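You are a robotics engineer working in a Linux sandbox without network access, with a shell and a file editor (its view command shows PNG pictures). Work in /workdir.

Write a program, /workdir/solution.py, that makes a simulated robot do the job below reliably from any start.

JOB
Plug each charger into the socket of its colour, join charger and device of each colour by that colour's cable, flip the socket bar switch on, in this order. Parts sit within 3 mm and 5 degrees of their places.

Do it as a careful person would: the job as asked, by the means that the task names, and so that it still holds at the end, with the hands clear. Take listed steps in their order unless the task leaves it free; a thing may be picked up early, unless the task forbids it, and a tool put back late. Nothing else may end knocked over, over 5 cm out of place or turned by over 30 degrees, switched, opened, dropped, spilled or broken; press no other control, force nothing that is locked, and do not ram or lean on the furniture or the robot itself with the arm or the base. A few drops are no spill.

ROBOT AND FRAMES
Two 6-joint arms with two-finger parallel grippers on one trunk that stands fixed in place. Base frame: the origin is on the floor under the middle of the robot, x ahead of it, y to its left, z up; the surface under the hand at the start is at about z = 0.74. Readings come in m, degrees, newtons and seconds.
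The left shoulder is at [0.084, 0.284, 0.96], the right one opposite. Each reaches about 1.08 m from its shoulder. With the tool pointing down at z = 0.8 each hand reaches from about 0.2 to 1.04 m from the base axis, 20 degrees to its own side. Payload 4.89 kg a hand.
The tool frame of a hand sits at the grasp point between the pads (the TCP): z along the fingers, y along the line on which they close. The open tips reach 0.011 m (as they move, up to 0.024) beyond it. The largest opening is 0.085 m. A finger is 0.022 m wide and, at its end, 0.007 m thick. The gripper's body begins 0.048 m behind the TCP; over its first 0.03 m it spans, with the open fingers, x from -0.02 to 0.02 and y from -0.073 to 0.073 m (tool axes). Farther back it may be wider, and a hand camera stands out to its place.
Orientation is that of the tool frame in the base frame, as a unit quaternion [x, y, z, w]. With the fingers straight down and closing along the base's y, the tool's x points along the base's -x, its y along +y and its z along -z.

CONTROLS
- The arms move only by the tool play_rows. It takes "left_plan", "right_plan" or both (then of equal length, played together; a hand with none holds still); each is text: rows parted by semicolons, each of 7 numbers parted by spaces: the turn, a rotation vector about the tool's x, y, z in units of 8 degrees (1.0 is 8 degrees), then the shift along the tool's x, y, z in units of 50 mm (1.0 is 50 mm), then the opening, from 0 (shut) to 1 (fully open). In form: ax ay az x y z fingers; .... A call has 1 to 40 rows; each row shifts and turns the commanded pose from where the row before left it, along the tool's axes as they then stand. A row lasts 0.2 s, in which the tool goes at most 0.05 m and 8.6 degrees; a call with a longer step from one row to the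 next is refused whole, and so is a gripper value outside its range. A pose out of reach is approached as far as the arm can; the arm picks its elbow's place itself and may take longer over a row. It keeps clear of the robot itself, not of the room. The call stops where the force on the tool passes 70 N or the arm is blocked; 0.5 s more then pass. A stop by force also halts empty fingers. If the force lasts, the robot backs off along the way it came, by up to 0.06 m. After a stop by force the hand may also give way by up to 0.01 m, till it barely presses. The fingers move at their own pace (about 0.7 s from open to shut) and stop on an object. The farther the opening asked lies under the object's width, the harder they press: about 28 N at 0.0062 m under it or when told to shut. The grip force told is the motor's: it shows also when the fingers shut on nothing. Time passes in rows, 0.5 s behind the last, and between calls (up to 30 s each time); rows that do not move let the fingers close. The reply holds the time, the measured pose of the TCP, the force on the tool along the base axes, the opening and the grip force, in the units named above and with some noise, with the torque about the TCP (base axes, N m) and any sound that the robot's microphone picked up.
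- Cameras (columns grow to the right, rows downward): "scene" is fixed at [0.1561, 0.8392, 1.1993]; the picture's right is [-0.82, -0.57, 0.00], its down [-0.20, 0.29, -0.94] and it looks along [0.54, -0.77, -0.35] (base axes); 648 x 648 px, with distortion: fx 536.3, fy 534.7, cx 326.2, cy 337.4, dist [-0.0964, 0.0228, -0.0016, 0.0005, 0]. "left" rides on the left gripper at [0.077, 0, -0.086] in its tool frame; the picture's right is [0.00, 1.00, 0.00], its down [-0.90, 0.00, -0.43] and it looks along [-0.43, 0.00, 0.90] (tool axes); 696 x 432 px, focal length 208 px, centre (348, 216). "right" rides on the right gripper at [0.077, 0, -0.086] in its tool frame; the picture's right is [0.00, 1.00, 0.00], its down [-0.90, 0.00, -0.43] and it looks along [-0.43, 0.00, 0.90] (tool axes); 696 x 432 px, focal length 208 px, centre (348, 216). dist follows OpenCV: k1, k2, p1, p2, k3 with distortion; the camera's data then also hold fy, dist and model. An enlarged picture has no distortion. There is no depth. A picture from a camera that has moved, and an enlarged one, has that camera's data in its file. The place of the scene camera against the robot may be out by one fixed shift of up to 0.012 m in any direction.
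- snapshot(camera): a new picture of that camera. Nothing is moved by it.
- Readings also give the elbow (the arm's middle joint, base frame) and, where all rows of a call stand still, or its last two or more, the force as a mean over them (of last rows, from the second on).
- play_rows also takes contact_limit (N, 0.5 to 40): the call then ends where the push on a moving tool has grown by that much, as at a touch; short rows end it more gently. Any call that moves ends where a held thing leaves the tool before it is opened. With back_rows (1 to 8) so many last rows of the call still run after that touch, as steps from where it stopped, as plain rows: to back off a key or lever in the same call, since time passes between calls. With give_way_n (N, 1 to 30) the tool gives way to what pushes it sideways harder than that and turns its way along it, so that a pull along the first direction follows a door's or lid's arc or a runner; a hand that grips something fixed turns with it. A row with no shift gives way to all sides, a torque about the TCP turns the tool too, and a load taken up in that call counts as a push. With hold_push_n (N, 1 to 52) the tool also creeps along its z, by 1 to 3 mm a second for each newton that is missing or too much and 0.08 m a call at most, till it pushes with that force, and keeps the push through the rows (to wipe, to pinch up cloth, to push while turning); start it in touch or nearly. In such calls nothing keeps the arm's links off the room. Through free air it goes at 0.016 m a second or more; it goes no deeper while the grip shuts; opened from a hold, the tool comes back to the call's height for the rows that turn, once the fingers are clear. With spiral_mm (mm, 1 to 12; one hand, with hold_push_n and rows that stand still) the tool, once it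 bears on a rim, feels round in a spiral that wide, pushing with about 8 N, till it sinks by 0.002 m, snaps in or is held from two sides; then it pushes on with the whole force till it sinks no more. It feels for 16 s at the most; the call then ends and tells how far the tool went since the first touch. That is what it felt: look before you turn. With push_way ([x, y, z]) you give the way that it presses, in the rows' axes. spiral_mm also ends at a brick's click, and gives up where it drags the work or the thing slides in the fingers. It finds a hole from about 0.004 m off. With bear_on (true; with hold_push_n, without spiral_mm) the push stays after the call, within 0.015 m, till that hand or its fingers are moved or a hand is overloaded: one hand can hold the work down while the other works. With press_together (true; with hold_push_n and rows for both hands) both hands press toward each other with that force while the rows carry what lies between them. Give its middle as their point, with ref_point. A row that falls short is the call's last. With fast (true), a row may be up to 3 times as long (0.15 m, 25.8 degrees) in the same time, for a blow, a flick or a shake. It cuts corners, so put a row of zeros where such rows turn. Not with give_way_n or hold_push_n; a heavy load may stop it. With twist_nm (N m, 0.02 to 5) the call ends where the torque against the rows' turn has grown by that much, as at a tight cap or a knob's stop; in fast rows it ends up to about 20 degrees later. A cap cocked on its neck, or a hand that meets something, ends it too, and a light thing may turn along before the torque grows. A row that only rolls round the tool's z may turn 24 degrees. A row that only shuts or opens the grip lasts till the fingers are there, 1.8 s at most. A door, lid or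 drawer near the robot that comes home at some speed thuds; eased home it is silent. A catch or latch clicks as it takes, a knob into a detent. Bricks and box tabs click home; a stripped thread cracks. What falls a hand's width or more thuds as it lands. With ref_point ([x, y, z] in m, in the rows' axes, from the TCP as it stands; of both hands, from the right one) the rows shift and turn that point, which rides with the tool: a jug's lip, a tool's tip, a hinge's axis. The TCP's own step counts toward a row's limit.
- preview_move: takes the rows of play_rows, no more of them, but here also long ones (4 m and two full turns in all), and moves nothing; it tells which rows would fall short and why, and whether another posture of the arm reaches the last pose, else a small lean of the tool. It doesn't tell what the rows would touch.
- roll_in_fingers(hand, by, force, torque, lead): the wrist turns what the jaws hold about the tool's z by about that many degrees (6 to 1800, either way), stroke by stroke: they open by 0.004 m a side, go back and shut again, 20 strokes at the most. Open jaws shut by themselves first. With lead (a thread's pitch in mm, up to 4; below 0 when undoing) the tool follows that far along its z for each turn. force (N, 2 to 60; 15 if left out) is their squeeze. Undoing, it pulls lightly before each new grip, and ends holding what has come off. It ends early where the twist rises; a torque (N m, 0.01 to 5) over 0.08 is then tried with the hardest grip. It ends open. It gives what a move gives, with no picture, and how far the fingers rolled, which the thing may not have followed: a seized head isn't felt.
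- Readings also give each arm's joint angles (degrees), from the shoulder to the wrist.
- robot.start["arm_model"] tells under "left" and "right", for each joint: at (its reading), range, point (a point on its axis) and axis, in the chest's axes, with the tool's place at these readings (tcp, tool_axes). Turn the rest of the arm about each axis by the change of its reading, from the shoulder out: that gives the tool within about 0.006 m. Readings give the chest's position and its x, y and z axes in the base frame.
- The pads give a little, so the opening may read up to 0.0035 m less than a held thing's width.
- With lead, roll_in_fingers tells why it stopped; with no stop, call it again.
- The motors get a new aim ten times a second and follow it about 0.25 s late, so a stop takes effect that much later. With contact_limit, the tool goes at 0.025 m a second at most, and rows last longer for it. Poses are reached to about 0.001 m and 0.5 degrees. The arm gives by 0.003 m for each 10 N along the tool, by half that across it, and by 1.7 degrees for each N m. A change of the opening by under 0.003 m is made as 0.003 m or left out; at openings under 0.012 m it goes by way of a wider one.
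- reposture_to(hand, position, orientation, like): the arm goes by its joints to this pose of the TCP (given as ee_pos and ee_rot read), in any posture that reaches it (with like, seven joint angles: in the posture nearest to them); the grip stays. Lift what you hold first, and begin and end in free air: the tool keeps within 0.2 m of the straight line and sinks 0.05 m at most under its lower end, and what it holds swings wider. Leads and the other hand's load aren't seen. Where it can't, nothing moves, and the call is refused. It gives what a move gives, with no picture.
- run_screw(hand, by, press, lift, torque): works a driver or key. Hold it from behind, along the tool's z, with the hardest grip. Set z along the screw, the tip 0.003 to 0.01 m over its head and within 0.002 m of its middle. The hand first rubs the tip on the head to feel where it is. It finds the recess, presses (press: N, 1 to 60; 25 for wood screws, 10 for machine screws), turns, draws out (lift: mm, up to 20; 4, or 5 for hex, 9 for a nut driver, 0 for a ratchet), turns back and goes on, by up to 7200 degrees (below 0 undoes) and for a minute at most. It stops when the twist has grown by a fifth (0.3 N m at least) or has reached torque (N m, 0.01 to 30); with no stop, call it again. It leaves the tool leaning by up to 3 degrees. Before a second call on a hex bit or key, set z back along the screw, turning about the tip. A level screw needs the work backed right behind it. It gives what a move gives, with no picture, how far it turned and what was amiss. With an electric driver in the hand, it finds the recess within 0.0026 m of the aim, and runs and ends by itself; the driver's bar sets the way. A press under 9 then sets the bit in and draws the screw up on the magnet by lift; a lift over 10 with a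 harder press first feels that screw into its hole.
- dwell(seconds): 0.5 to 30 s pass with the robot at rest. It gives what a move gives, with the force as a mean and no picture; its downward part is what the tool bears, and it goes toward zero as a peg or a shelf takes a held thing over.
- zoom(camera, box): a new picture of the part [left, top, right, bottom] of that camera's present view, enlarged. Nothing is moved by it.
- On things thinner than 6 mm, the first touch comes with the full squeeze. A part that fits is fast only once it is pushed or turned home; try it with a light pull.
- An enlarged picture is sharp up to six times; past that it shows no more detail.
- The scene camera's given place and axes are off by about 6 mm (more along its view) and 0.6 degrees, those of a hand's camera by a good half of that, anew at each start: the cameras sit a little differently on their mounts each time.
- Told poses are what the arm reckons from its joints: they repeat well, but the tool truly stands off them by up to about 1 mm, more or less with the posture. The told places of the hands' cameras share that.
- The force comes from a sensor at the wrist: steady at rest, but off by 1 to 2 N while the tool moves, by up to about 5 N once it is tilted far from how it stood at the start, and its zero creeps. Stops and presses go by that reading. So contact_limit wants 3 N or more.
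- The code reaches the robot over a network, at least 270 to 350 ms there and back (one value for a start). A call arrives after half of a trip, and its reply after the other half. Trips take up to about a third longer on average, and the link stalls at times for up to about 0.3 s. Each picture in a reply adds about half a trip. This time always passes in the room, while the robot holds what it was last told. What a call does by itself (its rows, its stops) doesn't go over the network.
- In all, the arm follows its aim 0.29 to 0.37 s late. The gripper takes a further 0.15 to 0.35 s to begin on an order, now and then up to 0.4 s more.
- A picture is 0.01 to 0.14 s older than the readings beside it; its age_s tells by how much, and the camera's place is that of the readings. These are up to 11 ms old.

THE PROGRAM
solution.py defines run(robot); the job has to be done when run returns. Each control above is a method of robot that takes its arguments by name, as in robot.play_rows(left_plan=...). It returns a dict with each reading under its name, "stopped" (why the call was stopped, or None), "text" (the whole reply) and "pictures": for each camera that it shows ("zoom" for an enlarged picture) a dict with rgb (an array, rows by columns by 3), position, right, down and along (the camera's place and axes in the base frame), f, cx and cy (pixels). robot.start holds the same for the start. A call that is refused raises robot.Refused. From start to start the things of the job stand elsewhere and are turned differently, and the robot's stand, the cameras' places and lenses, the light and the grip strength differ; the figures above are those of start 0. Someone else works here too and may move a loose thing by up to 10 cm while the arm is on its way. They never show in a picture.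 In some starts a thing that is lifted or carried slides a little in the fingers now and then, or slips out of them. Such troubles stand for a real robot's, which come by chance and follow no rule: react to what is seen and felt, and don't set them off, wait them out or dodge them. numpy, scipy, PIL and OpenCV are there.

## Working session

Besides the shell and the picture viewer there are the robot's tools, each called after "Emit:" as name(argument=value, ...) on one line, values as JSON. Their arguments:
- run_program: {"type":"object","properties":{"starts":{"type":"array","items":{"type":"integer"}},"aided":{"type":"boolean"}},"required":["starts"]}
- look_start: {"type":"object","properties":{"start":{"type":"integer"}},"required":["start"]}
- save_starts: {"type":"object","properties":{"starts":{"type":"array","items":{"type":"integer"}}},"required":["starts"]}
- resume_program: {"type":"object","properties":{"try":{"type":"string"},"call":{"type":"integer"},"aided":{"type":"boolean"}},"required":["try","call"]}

Start 0 reads:
t: 0.0
left_ee_pos: [0.6791, 0.3937, 1.0285]
left_ee_rot: [0.0, 1.0, 0.0, 0.0]
left_contact_force: [0.0, 0.0, 0.0]
left_ft_torque: [0.0, 0.0, 0.0]
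left_opening: 0.0853
left_finger_force: 0.1
left_joint angles: [-10.1, 17.1, 0.0, 87.0, 104.2, 90.0, -10.1]
left_elbow: [0.1841, 0.4352, 1.3659]
right_ee_pos: [0.6145, -0.2046, 1.0142]
right_ee_rot: [-0.001, 1.0, 0.0, 0.0]
right_contact_force: [0.0, 0.0, 0.0]
right_ft_torque: [0.0, 0.0, 0.0]
right_opening: 0.0853
right_finger_force: 0.0
right_joint angles: [8.2, 14.3, 0.0, 92.8, 107.1, 90.0, 8.1]
right_elbow: [0.1629, -0.3979, 1.372]
chest position: [0.0001, 0.0, 0.96]
chest axes: [[1.0, 0.0, 0.0], [0.0, 1.0, 0.0], [0.0, 0.0, 1.0]]
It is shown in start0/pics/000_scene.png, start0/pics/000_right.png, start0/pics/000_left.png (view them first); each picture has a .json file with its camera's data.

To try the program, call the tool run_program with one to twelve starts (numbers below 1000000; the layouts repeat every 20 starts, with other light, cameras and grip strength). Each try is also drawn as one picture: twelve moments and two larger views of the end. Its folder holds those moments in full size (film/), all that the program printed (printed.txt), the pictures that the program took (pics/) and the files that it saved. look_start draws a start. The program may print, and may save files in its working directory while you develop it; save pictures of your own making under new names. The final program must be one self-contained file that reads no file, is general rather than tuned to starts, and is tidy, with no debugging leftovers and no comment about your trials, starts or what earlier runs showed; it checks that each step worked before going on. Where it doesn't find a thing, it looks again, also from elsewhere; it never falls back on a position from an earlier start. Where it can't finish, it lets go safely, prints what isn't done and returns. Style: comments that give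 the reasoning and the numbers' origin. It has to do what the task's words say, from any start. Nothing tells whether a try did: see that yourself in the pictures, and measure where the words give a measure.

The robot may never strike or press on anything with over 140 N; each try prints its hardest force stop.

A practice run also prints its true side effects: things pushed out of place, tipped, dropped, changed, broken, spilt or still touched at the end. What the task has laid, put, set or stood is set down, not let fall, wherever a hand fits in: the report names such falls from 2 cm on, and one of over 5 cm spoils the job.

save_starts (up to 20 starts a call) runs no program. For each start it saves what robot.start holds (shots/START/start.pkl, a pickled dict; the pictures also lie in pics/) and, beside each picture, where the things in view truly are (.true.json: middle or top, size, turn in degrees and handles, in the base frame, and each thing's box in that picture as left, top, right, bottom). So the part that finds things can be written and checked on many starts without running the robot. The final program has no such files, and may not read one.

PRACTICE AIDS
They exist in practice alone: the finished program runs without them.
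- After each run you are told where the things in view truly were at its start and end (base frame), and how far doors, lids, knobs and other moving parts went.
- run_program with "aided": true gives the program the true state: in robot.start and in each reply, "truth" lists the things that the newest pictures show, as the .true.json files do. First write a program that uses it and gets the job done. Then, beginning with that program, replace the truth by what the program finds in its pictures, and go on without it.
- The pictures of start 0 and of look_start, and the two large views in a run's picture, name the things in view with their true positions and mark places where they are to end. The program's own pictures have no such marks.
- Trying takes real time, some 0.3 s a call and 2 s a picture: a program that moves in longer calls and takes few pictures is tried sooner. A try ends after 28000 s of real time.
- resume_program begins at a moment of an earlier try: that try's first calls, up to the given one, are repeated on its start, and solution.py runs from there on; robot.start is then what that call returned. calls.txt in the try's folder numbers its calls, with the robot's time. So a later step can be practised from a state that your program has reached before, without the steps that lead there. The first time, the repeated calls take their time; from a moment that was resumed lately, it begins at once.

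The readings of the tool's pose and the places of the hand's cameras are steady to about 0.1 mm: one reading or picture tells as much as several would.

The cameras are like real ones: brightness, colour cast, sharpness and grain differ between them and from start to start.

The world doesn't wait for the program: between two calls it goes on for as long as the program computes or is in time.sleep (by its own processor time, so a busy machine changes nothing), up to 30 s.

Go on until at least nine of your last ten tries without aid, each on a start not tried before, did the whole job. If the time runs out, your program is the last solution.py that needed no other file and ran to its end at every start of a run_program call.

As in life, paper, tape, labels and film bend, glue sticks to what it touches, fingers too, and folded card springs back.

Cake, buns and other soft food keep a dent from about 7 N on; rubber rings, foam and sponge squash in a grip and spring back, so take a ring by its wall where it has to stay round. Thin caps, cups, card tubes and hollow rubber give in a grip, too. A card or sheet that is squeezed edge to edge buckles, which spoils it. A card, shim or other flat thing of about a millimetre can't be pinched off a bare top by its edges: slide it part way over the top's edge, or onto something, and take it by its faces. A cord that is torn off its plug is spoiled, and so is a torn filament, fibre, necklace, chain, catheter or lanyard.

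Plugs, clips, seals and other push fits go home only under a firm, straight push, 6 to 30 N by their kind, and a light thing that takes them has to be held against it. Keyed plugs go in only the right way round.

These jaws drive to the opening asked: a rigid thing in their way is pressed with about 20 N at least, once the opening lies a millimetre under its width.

```bash
cd /workdir; ls -laR . | head -50; cat start0/pics/*.json; nproc; free -g; python3 -V; pip list 2>/dev/null
```

```text
.:
total 16
drwxr-xr-x  4 agent agent 4096 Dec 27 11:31 .
drwxr-xr-x 22 root  root  4096 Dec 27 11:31 ..
drwxr-xr-x  2 agent agent 4096 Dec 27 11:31 pics
drwxr-xr-x  3 agent agent 4096 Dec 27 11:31 start0

./pics:
total 8
drwxr-xr-x 2 agent agent 4096 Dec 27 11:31 .
drwxr-xr-x 4 agent agent 4096 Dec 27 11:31 ..

./start0:
total 12
drwxr-xr-x 3 agent agent 4096 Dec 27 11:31 .
drwxr-xr-x 4 agent agent 4096 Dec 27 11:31 ..
drwxr-xr-x 2 agent agent 4096 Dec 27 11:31 pics

./start0/pics:
total 1432
drwxr-xr-x 2 agent agent   4096 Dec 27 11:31 .
drwxr-xr-x 3 agent agent   4096 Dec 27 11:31 ..
-rw-r--r-- 1 agent agent    197 Jan  1  1970 000_left.json
-rw-r--r-- 1 agent agent 457154 Jan  1  1970 000_left.png
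-rw-r--r-- 1 agent agent    194 Jan  1  1970 000_right.json
-rw-r--r-- 1 agent agent 424500 Jan  1  1970 000_right.png
-rw-r--r-- 1 agent agent    278 Jan  1  1970 000_scene.json
-rw-r--r-- 1 agent agent 557594 Jan  1  1970 000_scene.png
{"position": [0.6011, 0.3956, 1.1136], "right": [0.0011, 1.0, -0.0006], "down": [0.9024, -0.0007, 0.4309], "along": [0.4309, -0.0009, -0.9024], "f": 208.1, "cx": 348.0, "cy": 216.0, "age_s": 0.026}{"position": [0.537, -0.2048, 1.0995], "right": [-0.0003, 1.0, -0.0001], "down": [0.9026, 0.0004, 0.4304], "along": [0.4304, -0.0, -0.9026], "f": 208.1, "cx": 348.0, "cy": 216.0, "age_s": 0.031}{"position": [0.1561, 0.8392, 1.1993], "right": [-0.8193, -0.5733, 0.0], "down": [-0.2014, 0.2878, -0.9363], "along": [0.5368, -0.7671, -0.3512], "f": 536.3, "cx": 326.2, "cy": 337.4, "fy": 534.7, "dist": [-0.0964, 0.0228, -0.0016, 0.0005, 0], "model": "radial", "age_s": 0.077}2
               total        used        free      shared  buff/cache   available
Mem:               3           0           3           0           0           3
Swap:              0           0           0
Python 3.13.15
```

View /workdir/start0/pics/000_scene.png

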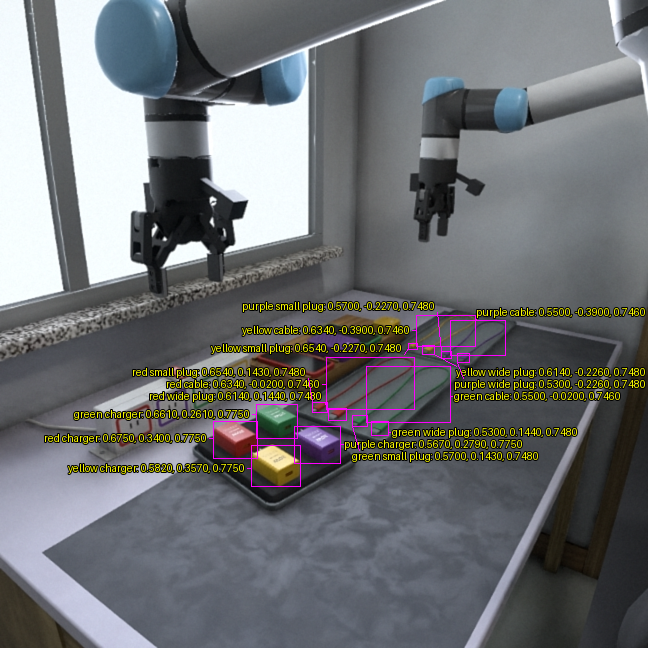

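View /workdir/start0/pics/000_right.png

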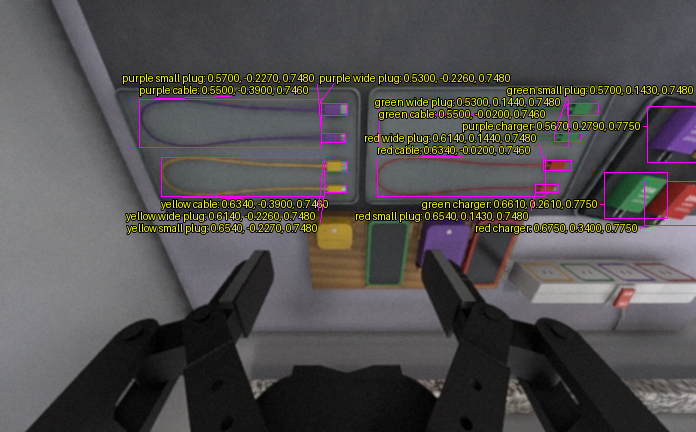

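View /workdir/start0/pics/000_left.png

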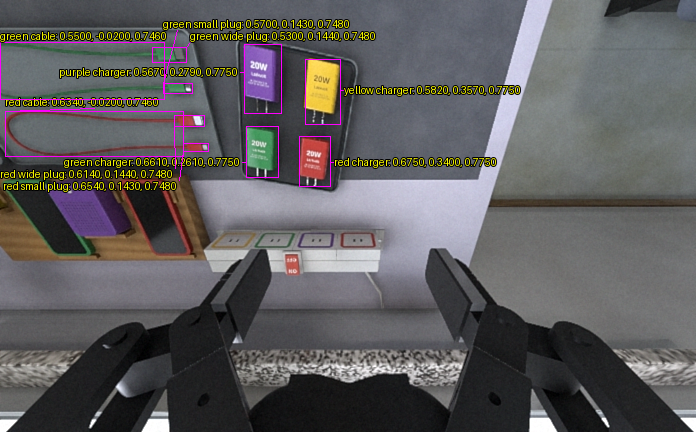

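Emit:
save_starts(starts=[0,1,2,3,4,5,6,7,8,9,10,11,12,13,14,15,16,17,18,19])

```text
shots/0: start.pkl, pics/000_scene.true.json, pics/000_right.true.json, pics/000_left.true.json
shots/1: start.pkl, pics/000_scene.true.json, pics/000_right.true.json, pics/000_left.true.json
shots/2: start.pkl, pics/000_scene.true.json, pics/000_right.true.json, pics/000_left.true.json
shots/3: start.pkl, pics/000_scene.true.json, pics/000_right.true.json, pics/000_left.true.json
shots/4: start.pkl, pics/000_scene.true.json, pics/000_right.true.json, pics/000_left.true.json
shots/5: start.pkl, pics/000_scene.true.json, pics/000_right.true.json, pics/000_left.true.json
shots/6: start.pkl, pics/000_scene.true.json, pics/000_right.true.json, pics/000_left.true.json
shots/7: start.pkl, pics/000_scene.true.json, pics/000_right.true.json, pics/000_left.true.json
shots/8: start.pkl, pics/000_scene.true.json, pics/000_right.true.json, pics/000_left.true.json
shots/9: start.pkl, pics/000_scene.true.json, pics/000_right.true.json, pics/000_left.true.json
shots/10: start.pkl, pics/000_scene.true.json, pics/000_right.true.json, pics/000_left.true.json
shots/11: start.pkl, pics/000_scene.true.json, pics/000_right.true.json, pics/000_left.true.json
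shots/12: start.pkl, pics/000_scene.true.json, pics/000_right.true.json, pics/000_left.true.json
shots/13: start.pkl, pics/000_scene.true.json, pics/000_right.true.json, pics/000_left.true.json
shots/14: start.pkl, pics/000_scene.true.json, pics/000_right.true.json, pics/000_left.true.json
shots/15: start.pkl, pics/000_scene.true.json, pics/000_right.true.json, pics/000_left.true.json
shots/16: start.pkl, pics/000_scene.true.json, pics/000_right.true.json, pics/000_left.true.json
shots/17: start.pkl, pics/000_scene.true.json, pics/000_right.true.json, pics/000_left.true.json
shots/18: start.pkl, pics/000_scene.true.json, pics/000_right.true.json, pics/000_left.true.json
shots/19: start.pkl, pics/000_scene.true.json, pics/000_right.true.json, pics/000_left.true.json
```

```bash
cd /workdir; python3 -c "
import numpy, scipy, cv2, PIL; print(numpy.__version__, scipy.__version__, cv2.__version__, PIL.__version__)
import importlib
for m in ['matplotlib','sklearn','torch','skimage','numba','mujoco']:
    try: importlib.import_module(m); print(m,'ok')
    except Exception as e: print(m,'no')
"; which gcc g++ cc
```

```text
2.3.5 1.16.1 4.12.0 12.3.0
matplotlib no
sklearn no
torch no
skimage no
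numba no
mujoco okwhich: no gcc in (/usr/local/sbin:/usr/local/bin:/usr/sbin:/usr/bin:/sbin:/bin)
which: no g++ in (/usr/local/sbin:/usr/local/bin:/usr/sbin:/usr/bin:/sbin:/bin)
which: no cc in (/usr/local/sbin:/usr/local/bin:/usr/sbin:/usr/bin:/sbin:/bin)
```

```bash
cd /workdir; ls -R shots/0; cat shots/0/pics/000_scene.true.json; echo; cat shots/0/pics/000_left.true.json; echo; python3 -c "
import pickle
s=pickle.load(open('shots/0/start.pkl','rb'))
for k,v in s.items():
    if k=='pictures':
        for c,p in v.items(): print(c,{a:(b if a!='rgb' else b.shape) for a,b in p.items()})
    else: print(k,':',v)
"
```

```text
shots/0:
pics
start.pkl

shots/0/pics:
000_left.json
000_left.png
000_left.true.json
000_right.json
000_right.png
000_right.true.json
000_scene.json
000_scene.png
000_scene.true.json
{"time_s": 0.0, "things": [{"name": "red charger", "centre": [0.675, 0.34, 0.775], "size": [0.027, 0.04, 0.072], "yaw": 170.0, "tilt": 90, "foot_top_z": [0.762, 0.789], "box": [213, 421, 257, 458]}, {"name": "green charger", "centre": [0.661, 0.261, 0.775], "size": [0.027, 0.04, 0.072], "yaw": 170.0, "tilt": 90, "foot_top_z": [0.762, 0.789], "box": [256, 404, 297, 438]}, {"name": "yellow charger", "centre": [0.582, 0.357, 0.775], "size": [0.027, 0.04, 0.072], "yaw": 170.0, "tilt": 90, "foot_top_z": [0.762, 0.789], "box": [251, 445, 300, 486]}, {"name": "purple charger", "centre": [0.567, 0.279, 0.775], "size": [0.027, 0.04, 0.072], "yaw": 170.0, "tilt": 90, "foot_top_z": [0.762, 0.789], "box": [294, 426, 340, 463]}, {"name": "red cable", "centre": [0.634, -0.02, 0.746], "corners": [[0.654, 0.124, 0.748], [0.614, 0.124, 0.748], [0.616, -0.146, 0.746], [0.652, -0.146, 0.746]], "top_z": 0.749, "box": [326, 357, 414, 409]}, {"name": "red wide plug", "centre": [0.614, 0.144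, 0.748], "size": [0.009, 0.016, 0.041], "yaw": 91.0, "tilt": 90, "foot_top_z": [0.744, 0.753], "box": [328, 408, 346, 420]}, {"name": "red small plug", "centre": [0.654, 0.143, 0.748], "size": [0.008, 0.013, 0.038], "yaw": 88.0, "tilt": 90, "foot_top_z": [0.744, 0.752], "box": [312, 402, 327, 412]}, {"name": "green cable", "centre": [0.55, -0.02, 0.746], "corners": [[0.57, 0.124, 0.748], [0.53, 0.124, 0.748], [0.532, -0.146, 0.746], [0.568, -0.146, 0.746]], "top_z": 0.749, "box": [366, 366, 450, 422]}, {"name": "green wide plug", "centre": [0.53, 0.144, 0.748], "size": [0.009, 0.016, 0.041], "yaw": 91.0, "tilt": 90, "foot_top_z": [0.744, 0.753], "box": [371, 421, 388, 435]}, {"name": "green small plug", "centre": [0.57, 0.143, 0.748], "size": [0.008, 0.013, 0.038], "yaw": 87.0, "tilt": 90, "foot_top_z": [0.744, 0.752], "box": [352, 415, 367, 426]}, {"name": "yellow cable", "centre": [0.634, -0.39, 0.746], "corners": [[0.654, -0.246, 0.748], [0.614, -0.246, 0.748], [0.615, -0.516, 0.746], [0.652, -0.516, 0.746]], "top_z": 0.749, "box": [416, 315, 475, 346]}, {"name": "yellow wide plug", "centre": [0.614, -0.226, 0.748], "size": [0.009, 0.016, 0.041], "yaw": 91.0, "tilt": 90, "foot_top_z": [0.744, 0.753], "box": [422, 345, 434, 354]}, {"name": "yellow small plug", "centre": [0.654, -0.227, 0.748], "size": [0.008, 0.013, 0.038], "yaw": 89.0, "tilt": 90, "foot_top_z": [0.744, 0.752], "box": [408, 343, 417, 349]}, {"name": "purple cable", "centre": [0.55, -0.39, 0.746], "corners": [[0.57, -0.246, 0.748], [0.53, -0.246, 0.748], [0.531, -0.516, 0.746], [0.568, -0.516, 0.746]], "top_z": 0.749, "box": [450, 320, 505, 355]}, {"name": "purple wide plug", "centre": [0.53, -0.226, 0.748], "size": [0.009, 0.016, 0.041], "yaw": 91.0, "tilt": 90, "foot_top_z": [0.744, 0.753], "box": [457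, 353, 469, 362]}, {"name": "purple small plug", "centre": [0.57, -0.227, 0.748], "size": [0.008, 0.013, 0.038], "yaw": 89.0, "tilt": 90, "foot_top_z": [0.744, 0.752], "box": [441, 351, 451, 358]}]}
{"time_s": 0.0, "things": [{"name": "red charger", "centre": [0.675, 0.34, 0.775], "size": [0.027, 0.04, 0.072], "yaw": 170.0, "tilt": 90, "foot_top_z": [0.762, 0.789], "box": [299, 136, 330, 186]}, {"name": "green charger", "centre": [0.661, 0.261, 0.775], "size": [0.027, 0.04, 0.072], "yaw": 170.0, "tilt": 90, "foot_top_z": [0.762, 0.789], "box": [246, 126, 278, 177]}, {"name": "yellow charger", "centre": [0.582, 0.357, 0.775], "size": [0.027, 0.04, 0.072], "yaw": 170.0, "tilt": 90, "foot_top_z": [0.762, 0.789], "box": [305, 59, 340, 124]}, {"name": "purple charger", "centre": [0.567, 0.279, 0.775], "size": [0.027, 0.04, 0.072], "yaw": 170.0, "tilt": 90, "foot_top_z": [0.762, 0.789], "box": [244, 44, 281, 113]}, {"name": "red cable", "centre": [0.634, -0.02, 0.746], "corners": [[0.654, 0.124, 0.748], [0.614, 0.124, 0.748], [0.616, -0.146, 0.746], [0.652, -0.146, 0.746]], "top_z": 0.749, "box": [5, 111, 183, 156]}, {"name": "red wide plug", "centre": [0.614, 0.144, 0.748], "size": [0.009, 0.016, 0.041], "yaw": 91.0, "tilt": 90, "foot_top_z": [0.744, 0.753], "box": [174, 115, 204, 126]}, {"name": "red small plug", "centre": [0.654, 0.143, 0.748], "size": [0.008, 0.013, 0.038], "yaw": 88.0, "tilt": 90, "foot_top_z": [0.744, 0.752], "box": [183, 143, 208, 151]}, {"name": "green cable", "centre": [0.55, -0.02, 0.746], "corners": [[0.57, 0.124, 0.748], [0.53, 0.124, 0.748], [0.532, -0.146, 0.746], [0.568, -0.146, 0.746]], "top_z": 0.749, "box": [0, 42, 164, 99]}, {"name": "green wide plug", "centre": [0.53, 0.144, 0.748], "size": [0.009, 0.016, 0.041], "yaw": 91.0, "tilt": 90, "foot_top_z":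 [0.744, 0.753], "box": [152, 47, 186, 62]}, {"name": "green small plug", "centre": [0.57, 0.143, 0.748], "size": [0.008, 0.013, 0.038], "yaw": 87.0, "tilt": 90, "foot_top_z": [0.744, 0.752], "box": [163, 83, 192, 93]}, {"name": "yellow cable", "centre": [0.634, -0.39, 0.746], "corners": [[0.654, -0.246, 0.748], [0.614, -0.246, 0.748], [0.615, -0.516, 0.746], [0.652, -0.516, 0.746]], "top_z": 0.749}, {"name": "yellow wide plug", "centre": [0.614, -0.226, 0.748], "size": [0.009, 0.016, 0.041], "yaw": 91.0, "tilt": 90, "foot_top_z": [0.744, 0.753]}, {"name": "yellow small plug", "centre": [0.654, -0.227, 0.748], "size": [0.008, 0.013, 0.038], "yaw": 89.0, "tilt": 90, "foot_top_z": [0.744, 0.752]}, {"name": "purple cable", "centre": [0.55, -0.39, 0.746], "corners": [[0.57, -0.246, 0.748], [0.53, -0.246, 0.748], [0.531, -0.516, 0.746], [0.568, -0.516, 0.746]], "top_z": 0.749}, {"name": "purple wide plug", "centre": [0.53, -0.226, 0.748], "size": [0.009, 0.016, 0.041], "yaw": 91.0, "tilt": 90, "foot_top_z": [0.744, 0.753]}, {"name": "purple small plug", "centre": [0.57, -0.227, 0.748], "size": [0.008, 0.013, 0.038], "yaw": 89.0, "tilt": 90, "foot_top_z": [0.744, 0.752]}]}
stopped : None
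text : t: 0.0
left_ee_pos: [0.6791, 0.3937, 1.0285]
left_ee_rot: [0.0, 1.0, 0.0, 0.0]
left_contact_force: [0.0, 0.0, 0.0]
left_ft_torque: [0.0, 0.0, 0.0]
left_opening: 0.0853
left_finger_force: 0.1
left_joint angles: [-10.1, 17.1, 0.0, 87.0, 104.2, 90.0, -10.1]
left_elbow: [0.1841, 0.4352, 1.3659]
right_ee_pos: [0.6145, -0.2046, 1.0142]
right_ee_rot: [-0.001, 1.0, 0.0, 0.0]
right_contact_force: [0.0, 0.0, 0.0]
right_ft_torque: [0.0, 0.0, 0.0]
right_opening: 0.0853
right_finger_force: 0.0
right_joint angles: [8.2, 14.3, 0.0, 92.8, 107.1, 90.0, 8.1]
right_elbow: [0.1629, -0.3979, 1.372]
chest position: [0.0001, 0.0, 0.96]
chest axes: [[1.0, 0.0, 0.0], [0.0, 1.0, 0.0], [0.0, 0.0, 1.0]]
t : 0.0
left_ee_pos : [0.6791, 0.3937, 1.0285]
left_ee_rot : [0.0, 1.0, 0.0, 0.0]
left_contact_force : [0.0, 0.0, 0.0]
left_ft_torque : [0.0, 0.0, 0.0]
left_opening : 0.0853
left_finger_force : 0.1
left_joint angles : [-10.1, 17.1, 0.0, 87.0, 104.2, 90.0, -10.1]
left_elbow : [0.1841, 0.4352, 1.3659]
right_ee_pos : [0.6145, -0.2046, 1.0142]
right_ee_rot : [-0.001, 1.0, 0.0, 0.0]
right_contact_force : [0.0, 0.0, 0.0]
right_ft_torque : [0.0, 0.0, 0.0]
right_opening : 0.0853
right_finger_force : 0.0
right_joint angles : [8.2, 14.3, 0.0, 92.8, 107.1, 90.0, 8.1]
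right_elbow : [0.1629, -0.3979, 1.372]
chest position : [0.0001, 0.0, 0.96]
chest axes : [[1.0, 0.0, 0.0], [0.0, 1.0, 0.0], [0.0, 0.0, 1.0]]
scene {'position': array([0.1561, 0.8392, 1.1993]), 'right': array([-0.8193, -0.5733,  0.    ]), 'down': array([-0.2014,  0.2878, -0.9363]), 'along': array([ 0.5368, -0.7671, -0.3512]), 'f': 536.3, 'cx': 326.2, 'cy': 337.4, 'fy': 534.7, 'dist': array([-0.0964,  0.0228, -0.0016,  0.0005,  0.    ]), 'model': 'radial', 'age_s': 0.077, 'rgb': (648, 648, 3)}
right {'position': array([ 0.537 , -0.2048,  1.0995]), 'right': array([-3.e-04,  1.e+00, -1.e-04]), 'down': array([9.026e-01, 4.000e-04, 4.304e-01]), 'along': array([ 0.4304, -0.    , -0.9026]), 'f': 208.1, 'cx': 348.0, 'cy': 216.0, 'age_s': 0.031, 'rgb': (432, 696, 3)}
left {'position': array([0.6011, 0.3956, 1.1136]), 'right': array([ 1.1e-03,  1.0e+00, -6.0e-04]), 'down': array([ 9.024e-01, -7.000e-04,  4.309e-01]), 'along': array([ 4.309e-01, -9.000e-04, -9.024e-01]), 'f': 208.1, 'cx': 348.0, 'cy': 216.0, 'age_s': 0.026, 'rgb': (432, 696, 3)}
arm_model : {'left': {'at': [-10.07, 17.09, 0.0, 87.05, 104.15, 89.99, -10.08], 'range': [[-170.0, 170.0], [-95.0, 112.0], [0.0, 0.0], [2.0, 164.0], [-66.0, 273.0], [-170.0, 170.0], [-175.0, 175.0]], 'point': [[0.06, 0.42, 0.0], [0.0841, 0.2841, 0.0], [0.0841, 0.2841, 0.0], [0.1842, 0.435, 0.4062], [0.5585, 0.5014, 0.3105], [0.5807, 0.3764, 0.3105], [0.6792, 0.3939, 0.2105]], 'axis': [[0.0, 0.0, -1.0], [-0.1749, 0.9846, 0.0], [0.0, 0.0, 0.0], [-0.1749, 0.9846, 0.0], [0.1749, -0.9846, 0.0], [0.9846, 0.1749, 0.0002], [-0.0002, 0.0001, 1.0]], 'slides': [False, False, False, False, False, False, False], 'tcp': [0.6792, 0.3939, 0.0684], 'tool_axes': [[-1.0, 0.0002, -0.0002], [0.0002, 1.0, -0.0001], [0.0002, -0.0001, -1.0]]}, 'right': {'at': [8.21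, 14.32, 0.0, 92.82, 107.12, 89.99, 8.13], 'range': [[-170.0, 170.0], [-95.0, 112.0], [0.0, 0.0], [2.0, 164.0], [-66.0, 273.0], [-170.0, 170.0], [-175.0, 175.0]], 'point': [[0.06, -0.42, 0.0], [0.0403, -0.2834, 0.0], [0.0403, -0.2834, 0.0], [0.163, -0.3981, 0.4118], [0.5338, -0.3446, 0.2963], [0.5157, -0.2189, 0.2963], [0.6146, -0.2046, 0.1963]], 'axis': [[0.0, 0.0, 1.0], [-0.1428, 0.9898, 0.0], [0.0, 0.0, 0.0], [-0.1428, 0.9898, 0.0], [0.1428, -0.9898, 0.0], [-0.9898, -0.1428, 0.0003], [-0.0003, 0.0001, -1.0]], 'slides': [False, False, False, False, False, False, False], 'tcp': [0.6146, -0.2046, 0.0542], 'tool_axes': [[-1.0, -0.0013, 0.0003], [-0.0013, 1.0, 0.0001], [-0.0003, 0.0001, -1.0]]}}
```

```bash
cd /workdir; mkdir -p v; cat > mont.py <<'E'
import sys, cv2, numpy as np
def mont(files, out, cols=3, scale=1.0, labels=None):
    ims=[cv2.imread(f) if isinstance(f,str) else f for f in files]
    ims=[cv2.resize(i,None,fx=scale,fy=scale,interpolation=cv2.INTER_AREA if scale<1 else cv2.INTER_CUBIC) for i in ims]
    h=max(i.shape[0] for i in ims); w=max(i.shape[1] for i in ims)
    rows=(len(ims)+cols-1)//cols
    M=np.zeros((rows*h,cols*w,3),np.uint8)
    for k,i in enumerate(ims):
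        r,c=divmod(k,cols); M[r*h:r*h+i.shape[0],c*w:c*w+i.shape[1]]=i
        t=labels[k] if labels else (files[k][-28:] if isinstance(files[k],str) else str(k))
        cv2.putText(M,t,(c*w+4,r*h+14),0,0.45,(0,255,255),1)
    cv2.imwrite(out,M)
if __name__=='__main__':
    mont(sys.argv[4:],sys.argv[1],int(sys.argv[2]),float(sys.argv[3]))
E
python3 mont.py v/a.png 3 1 shots/{0,1,2,3,4,5}/pics/000_scene.png;python3 mont.py v/b.png 2 1 shots/{1,2,3,4}/pics/000_{right,left}.png
```

```text
(no output)
```

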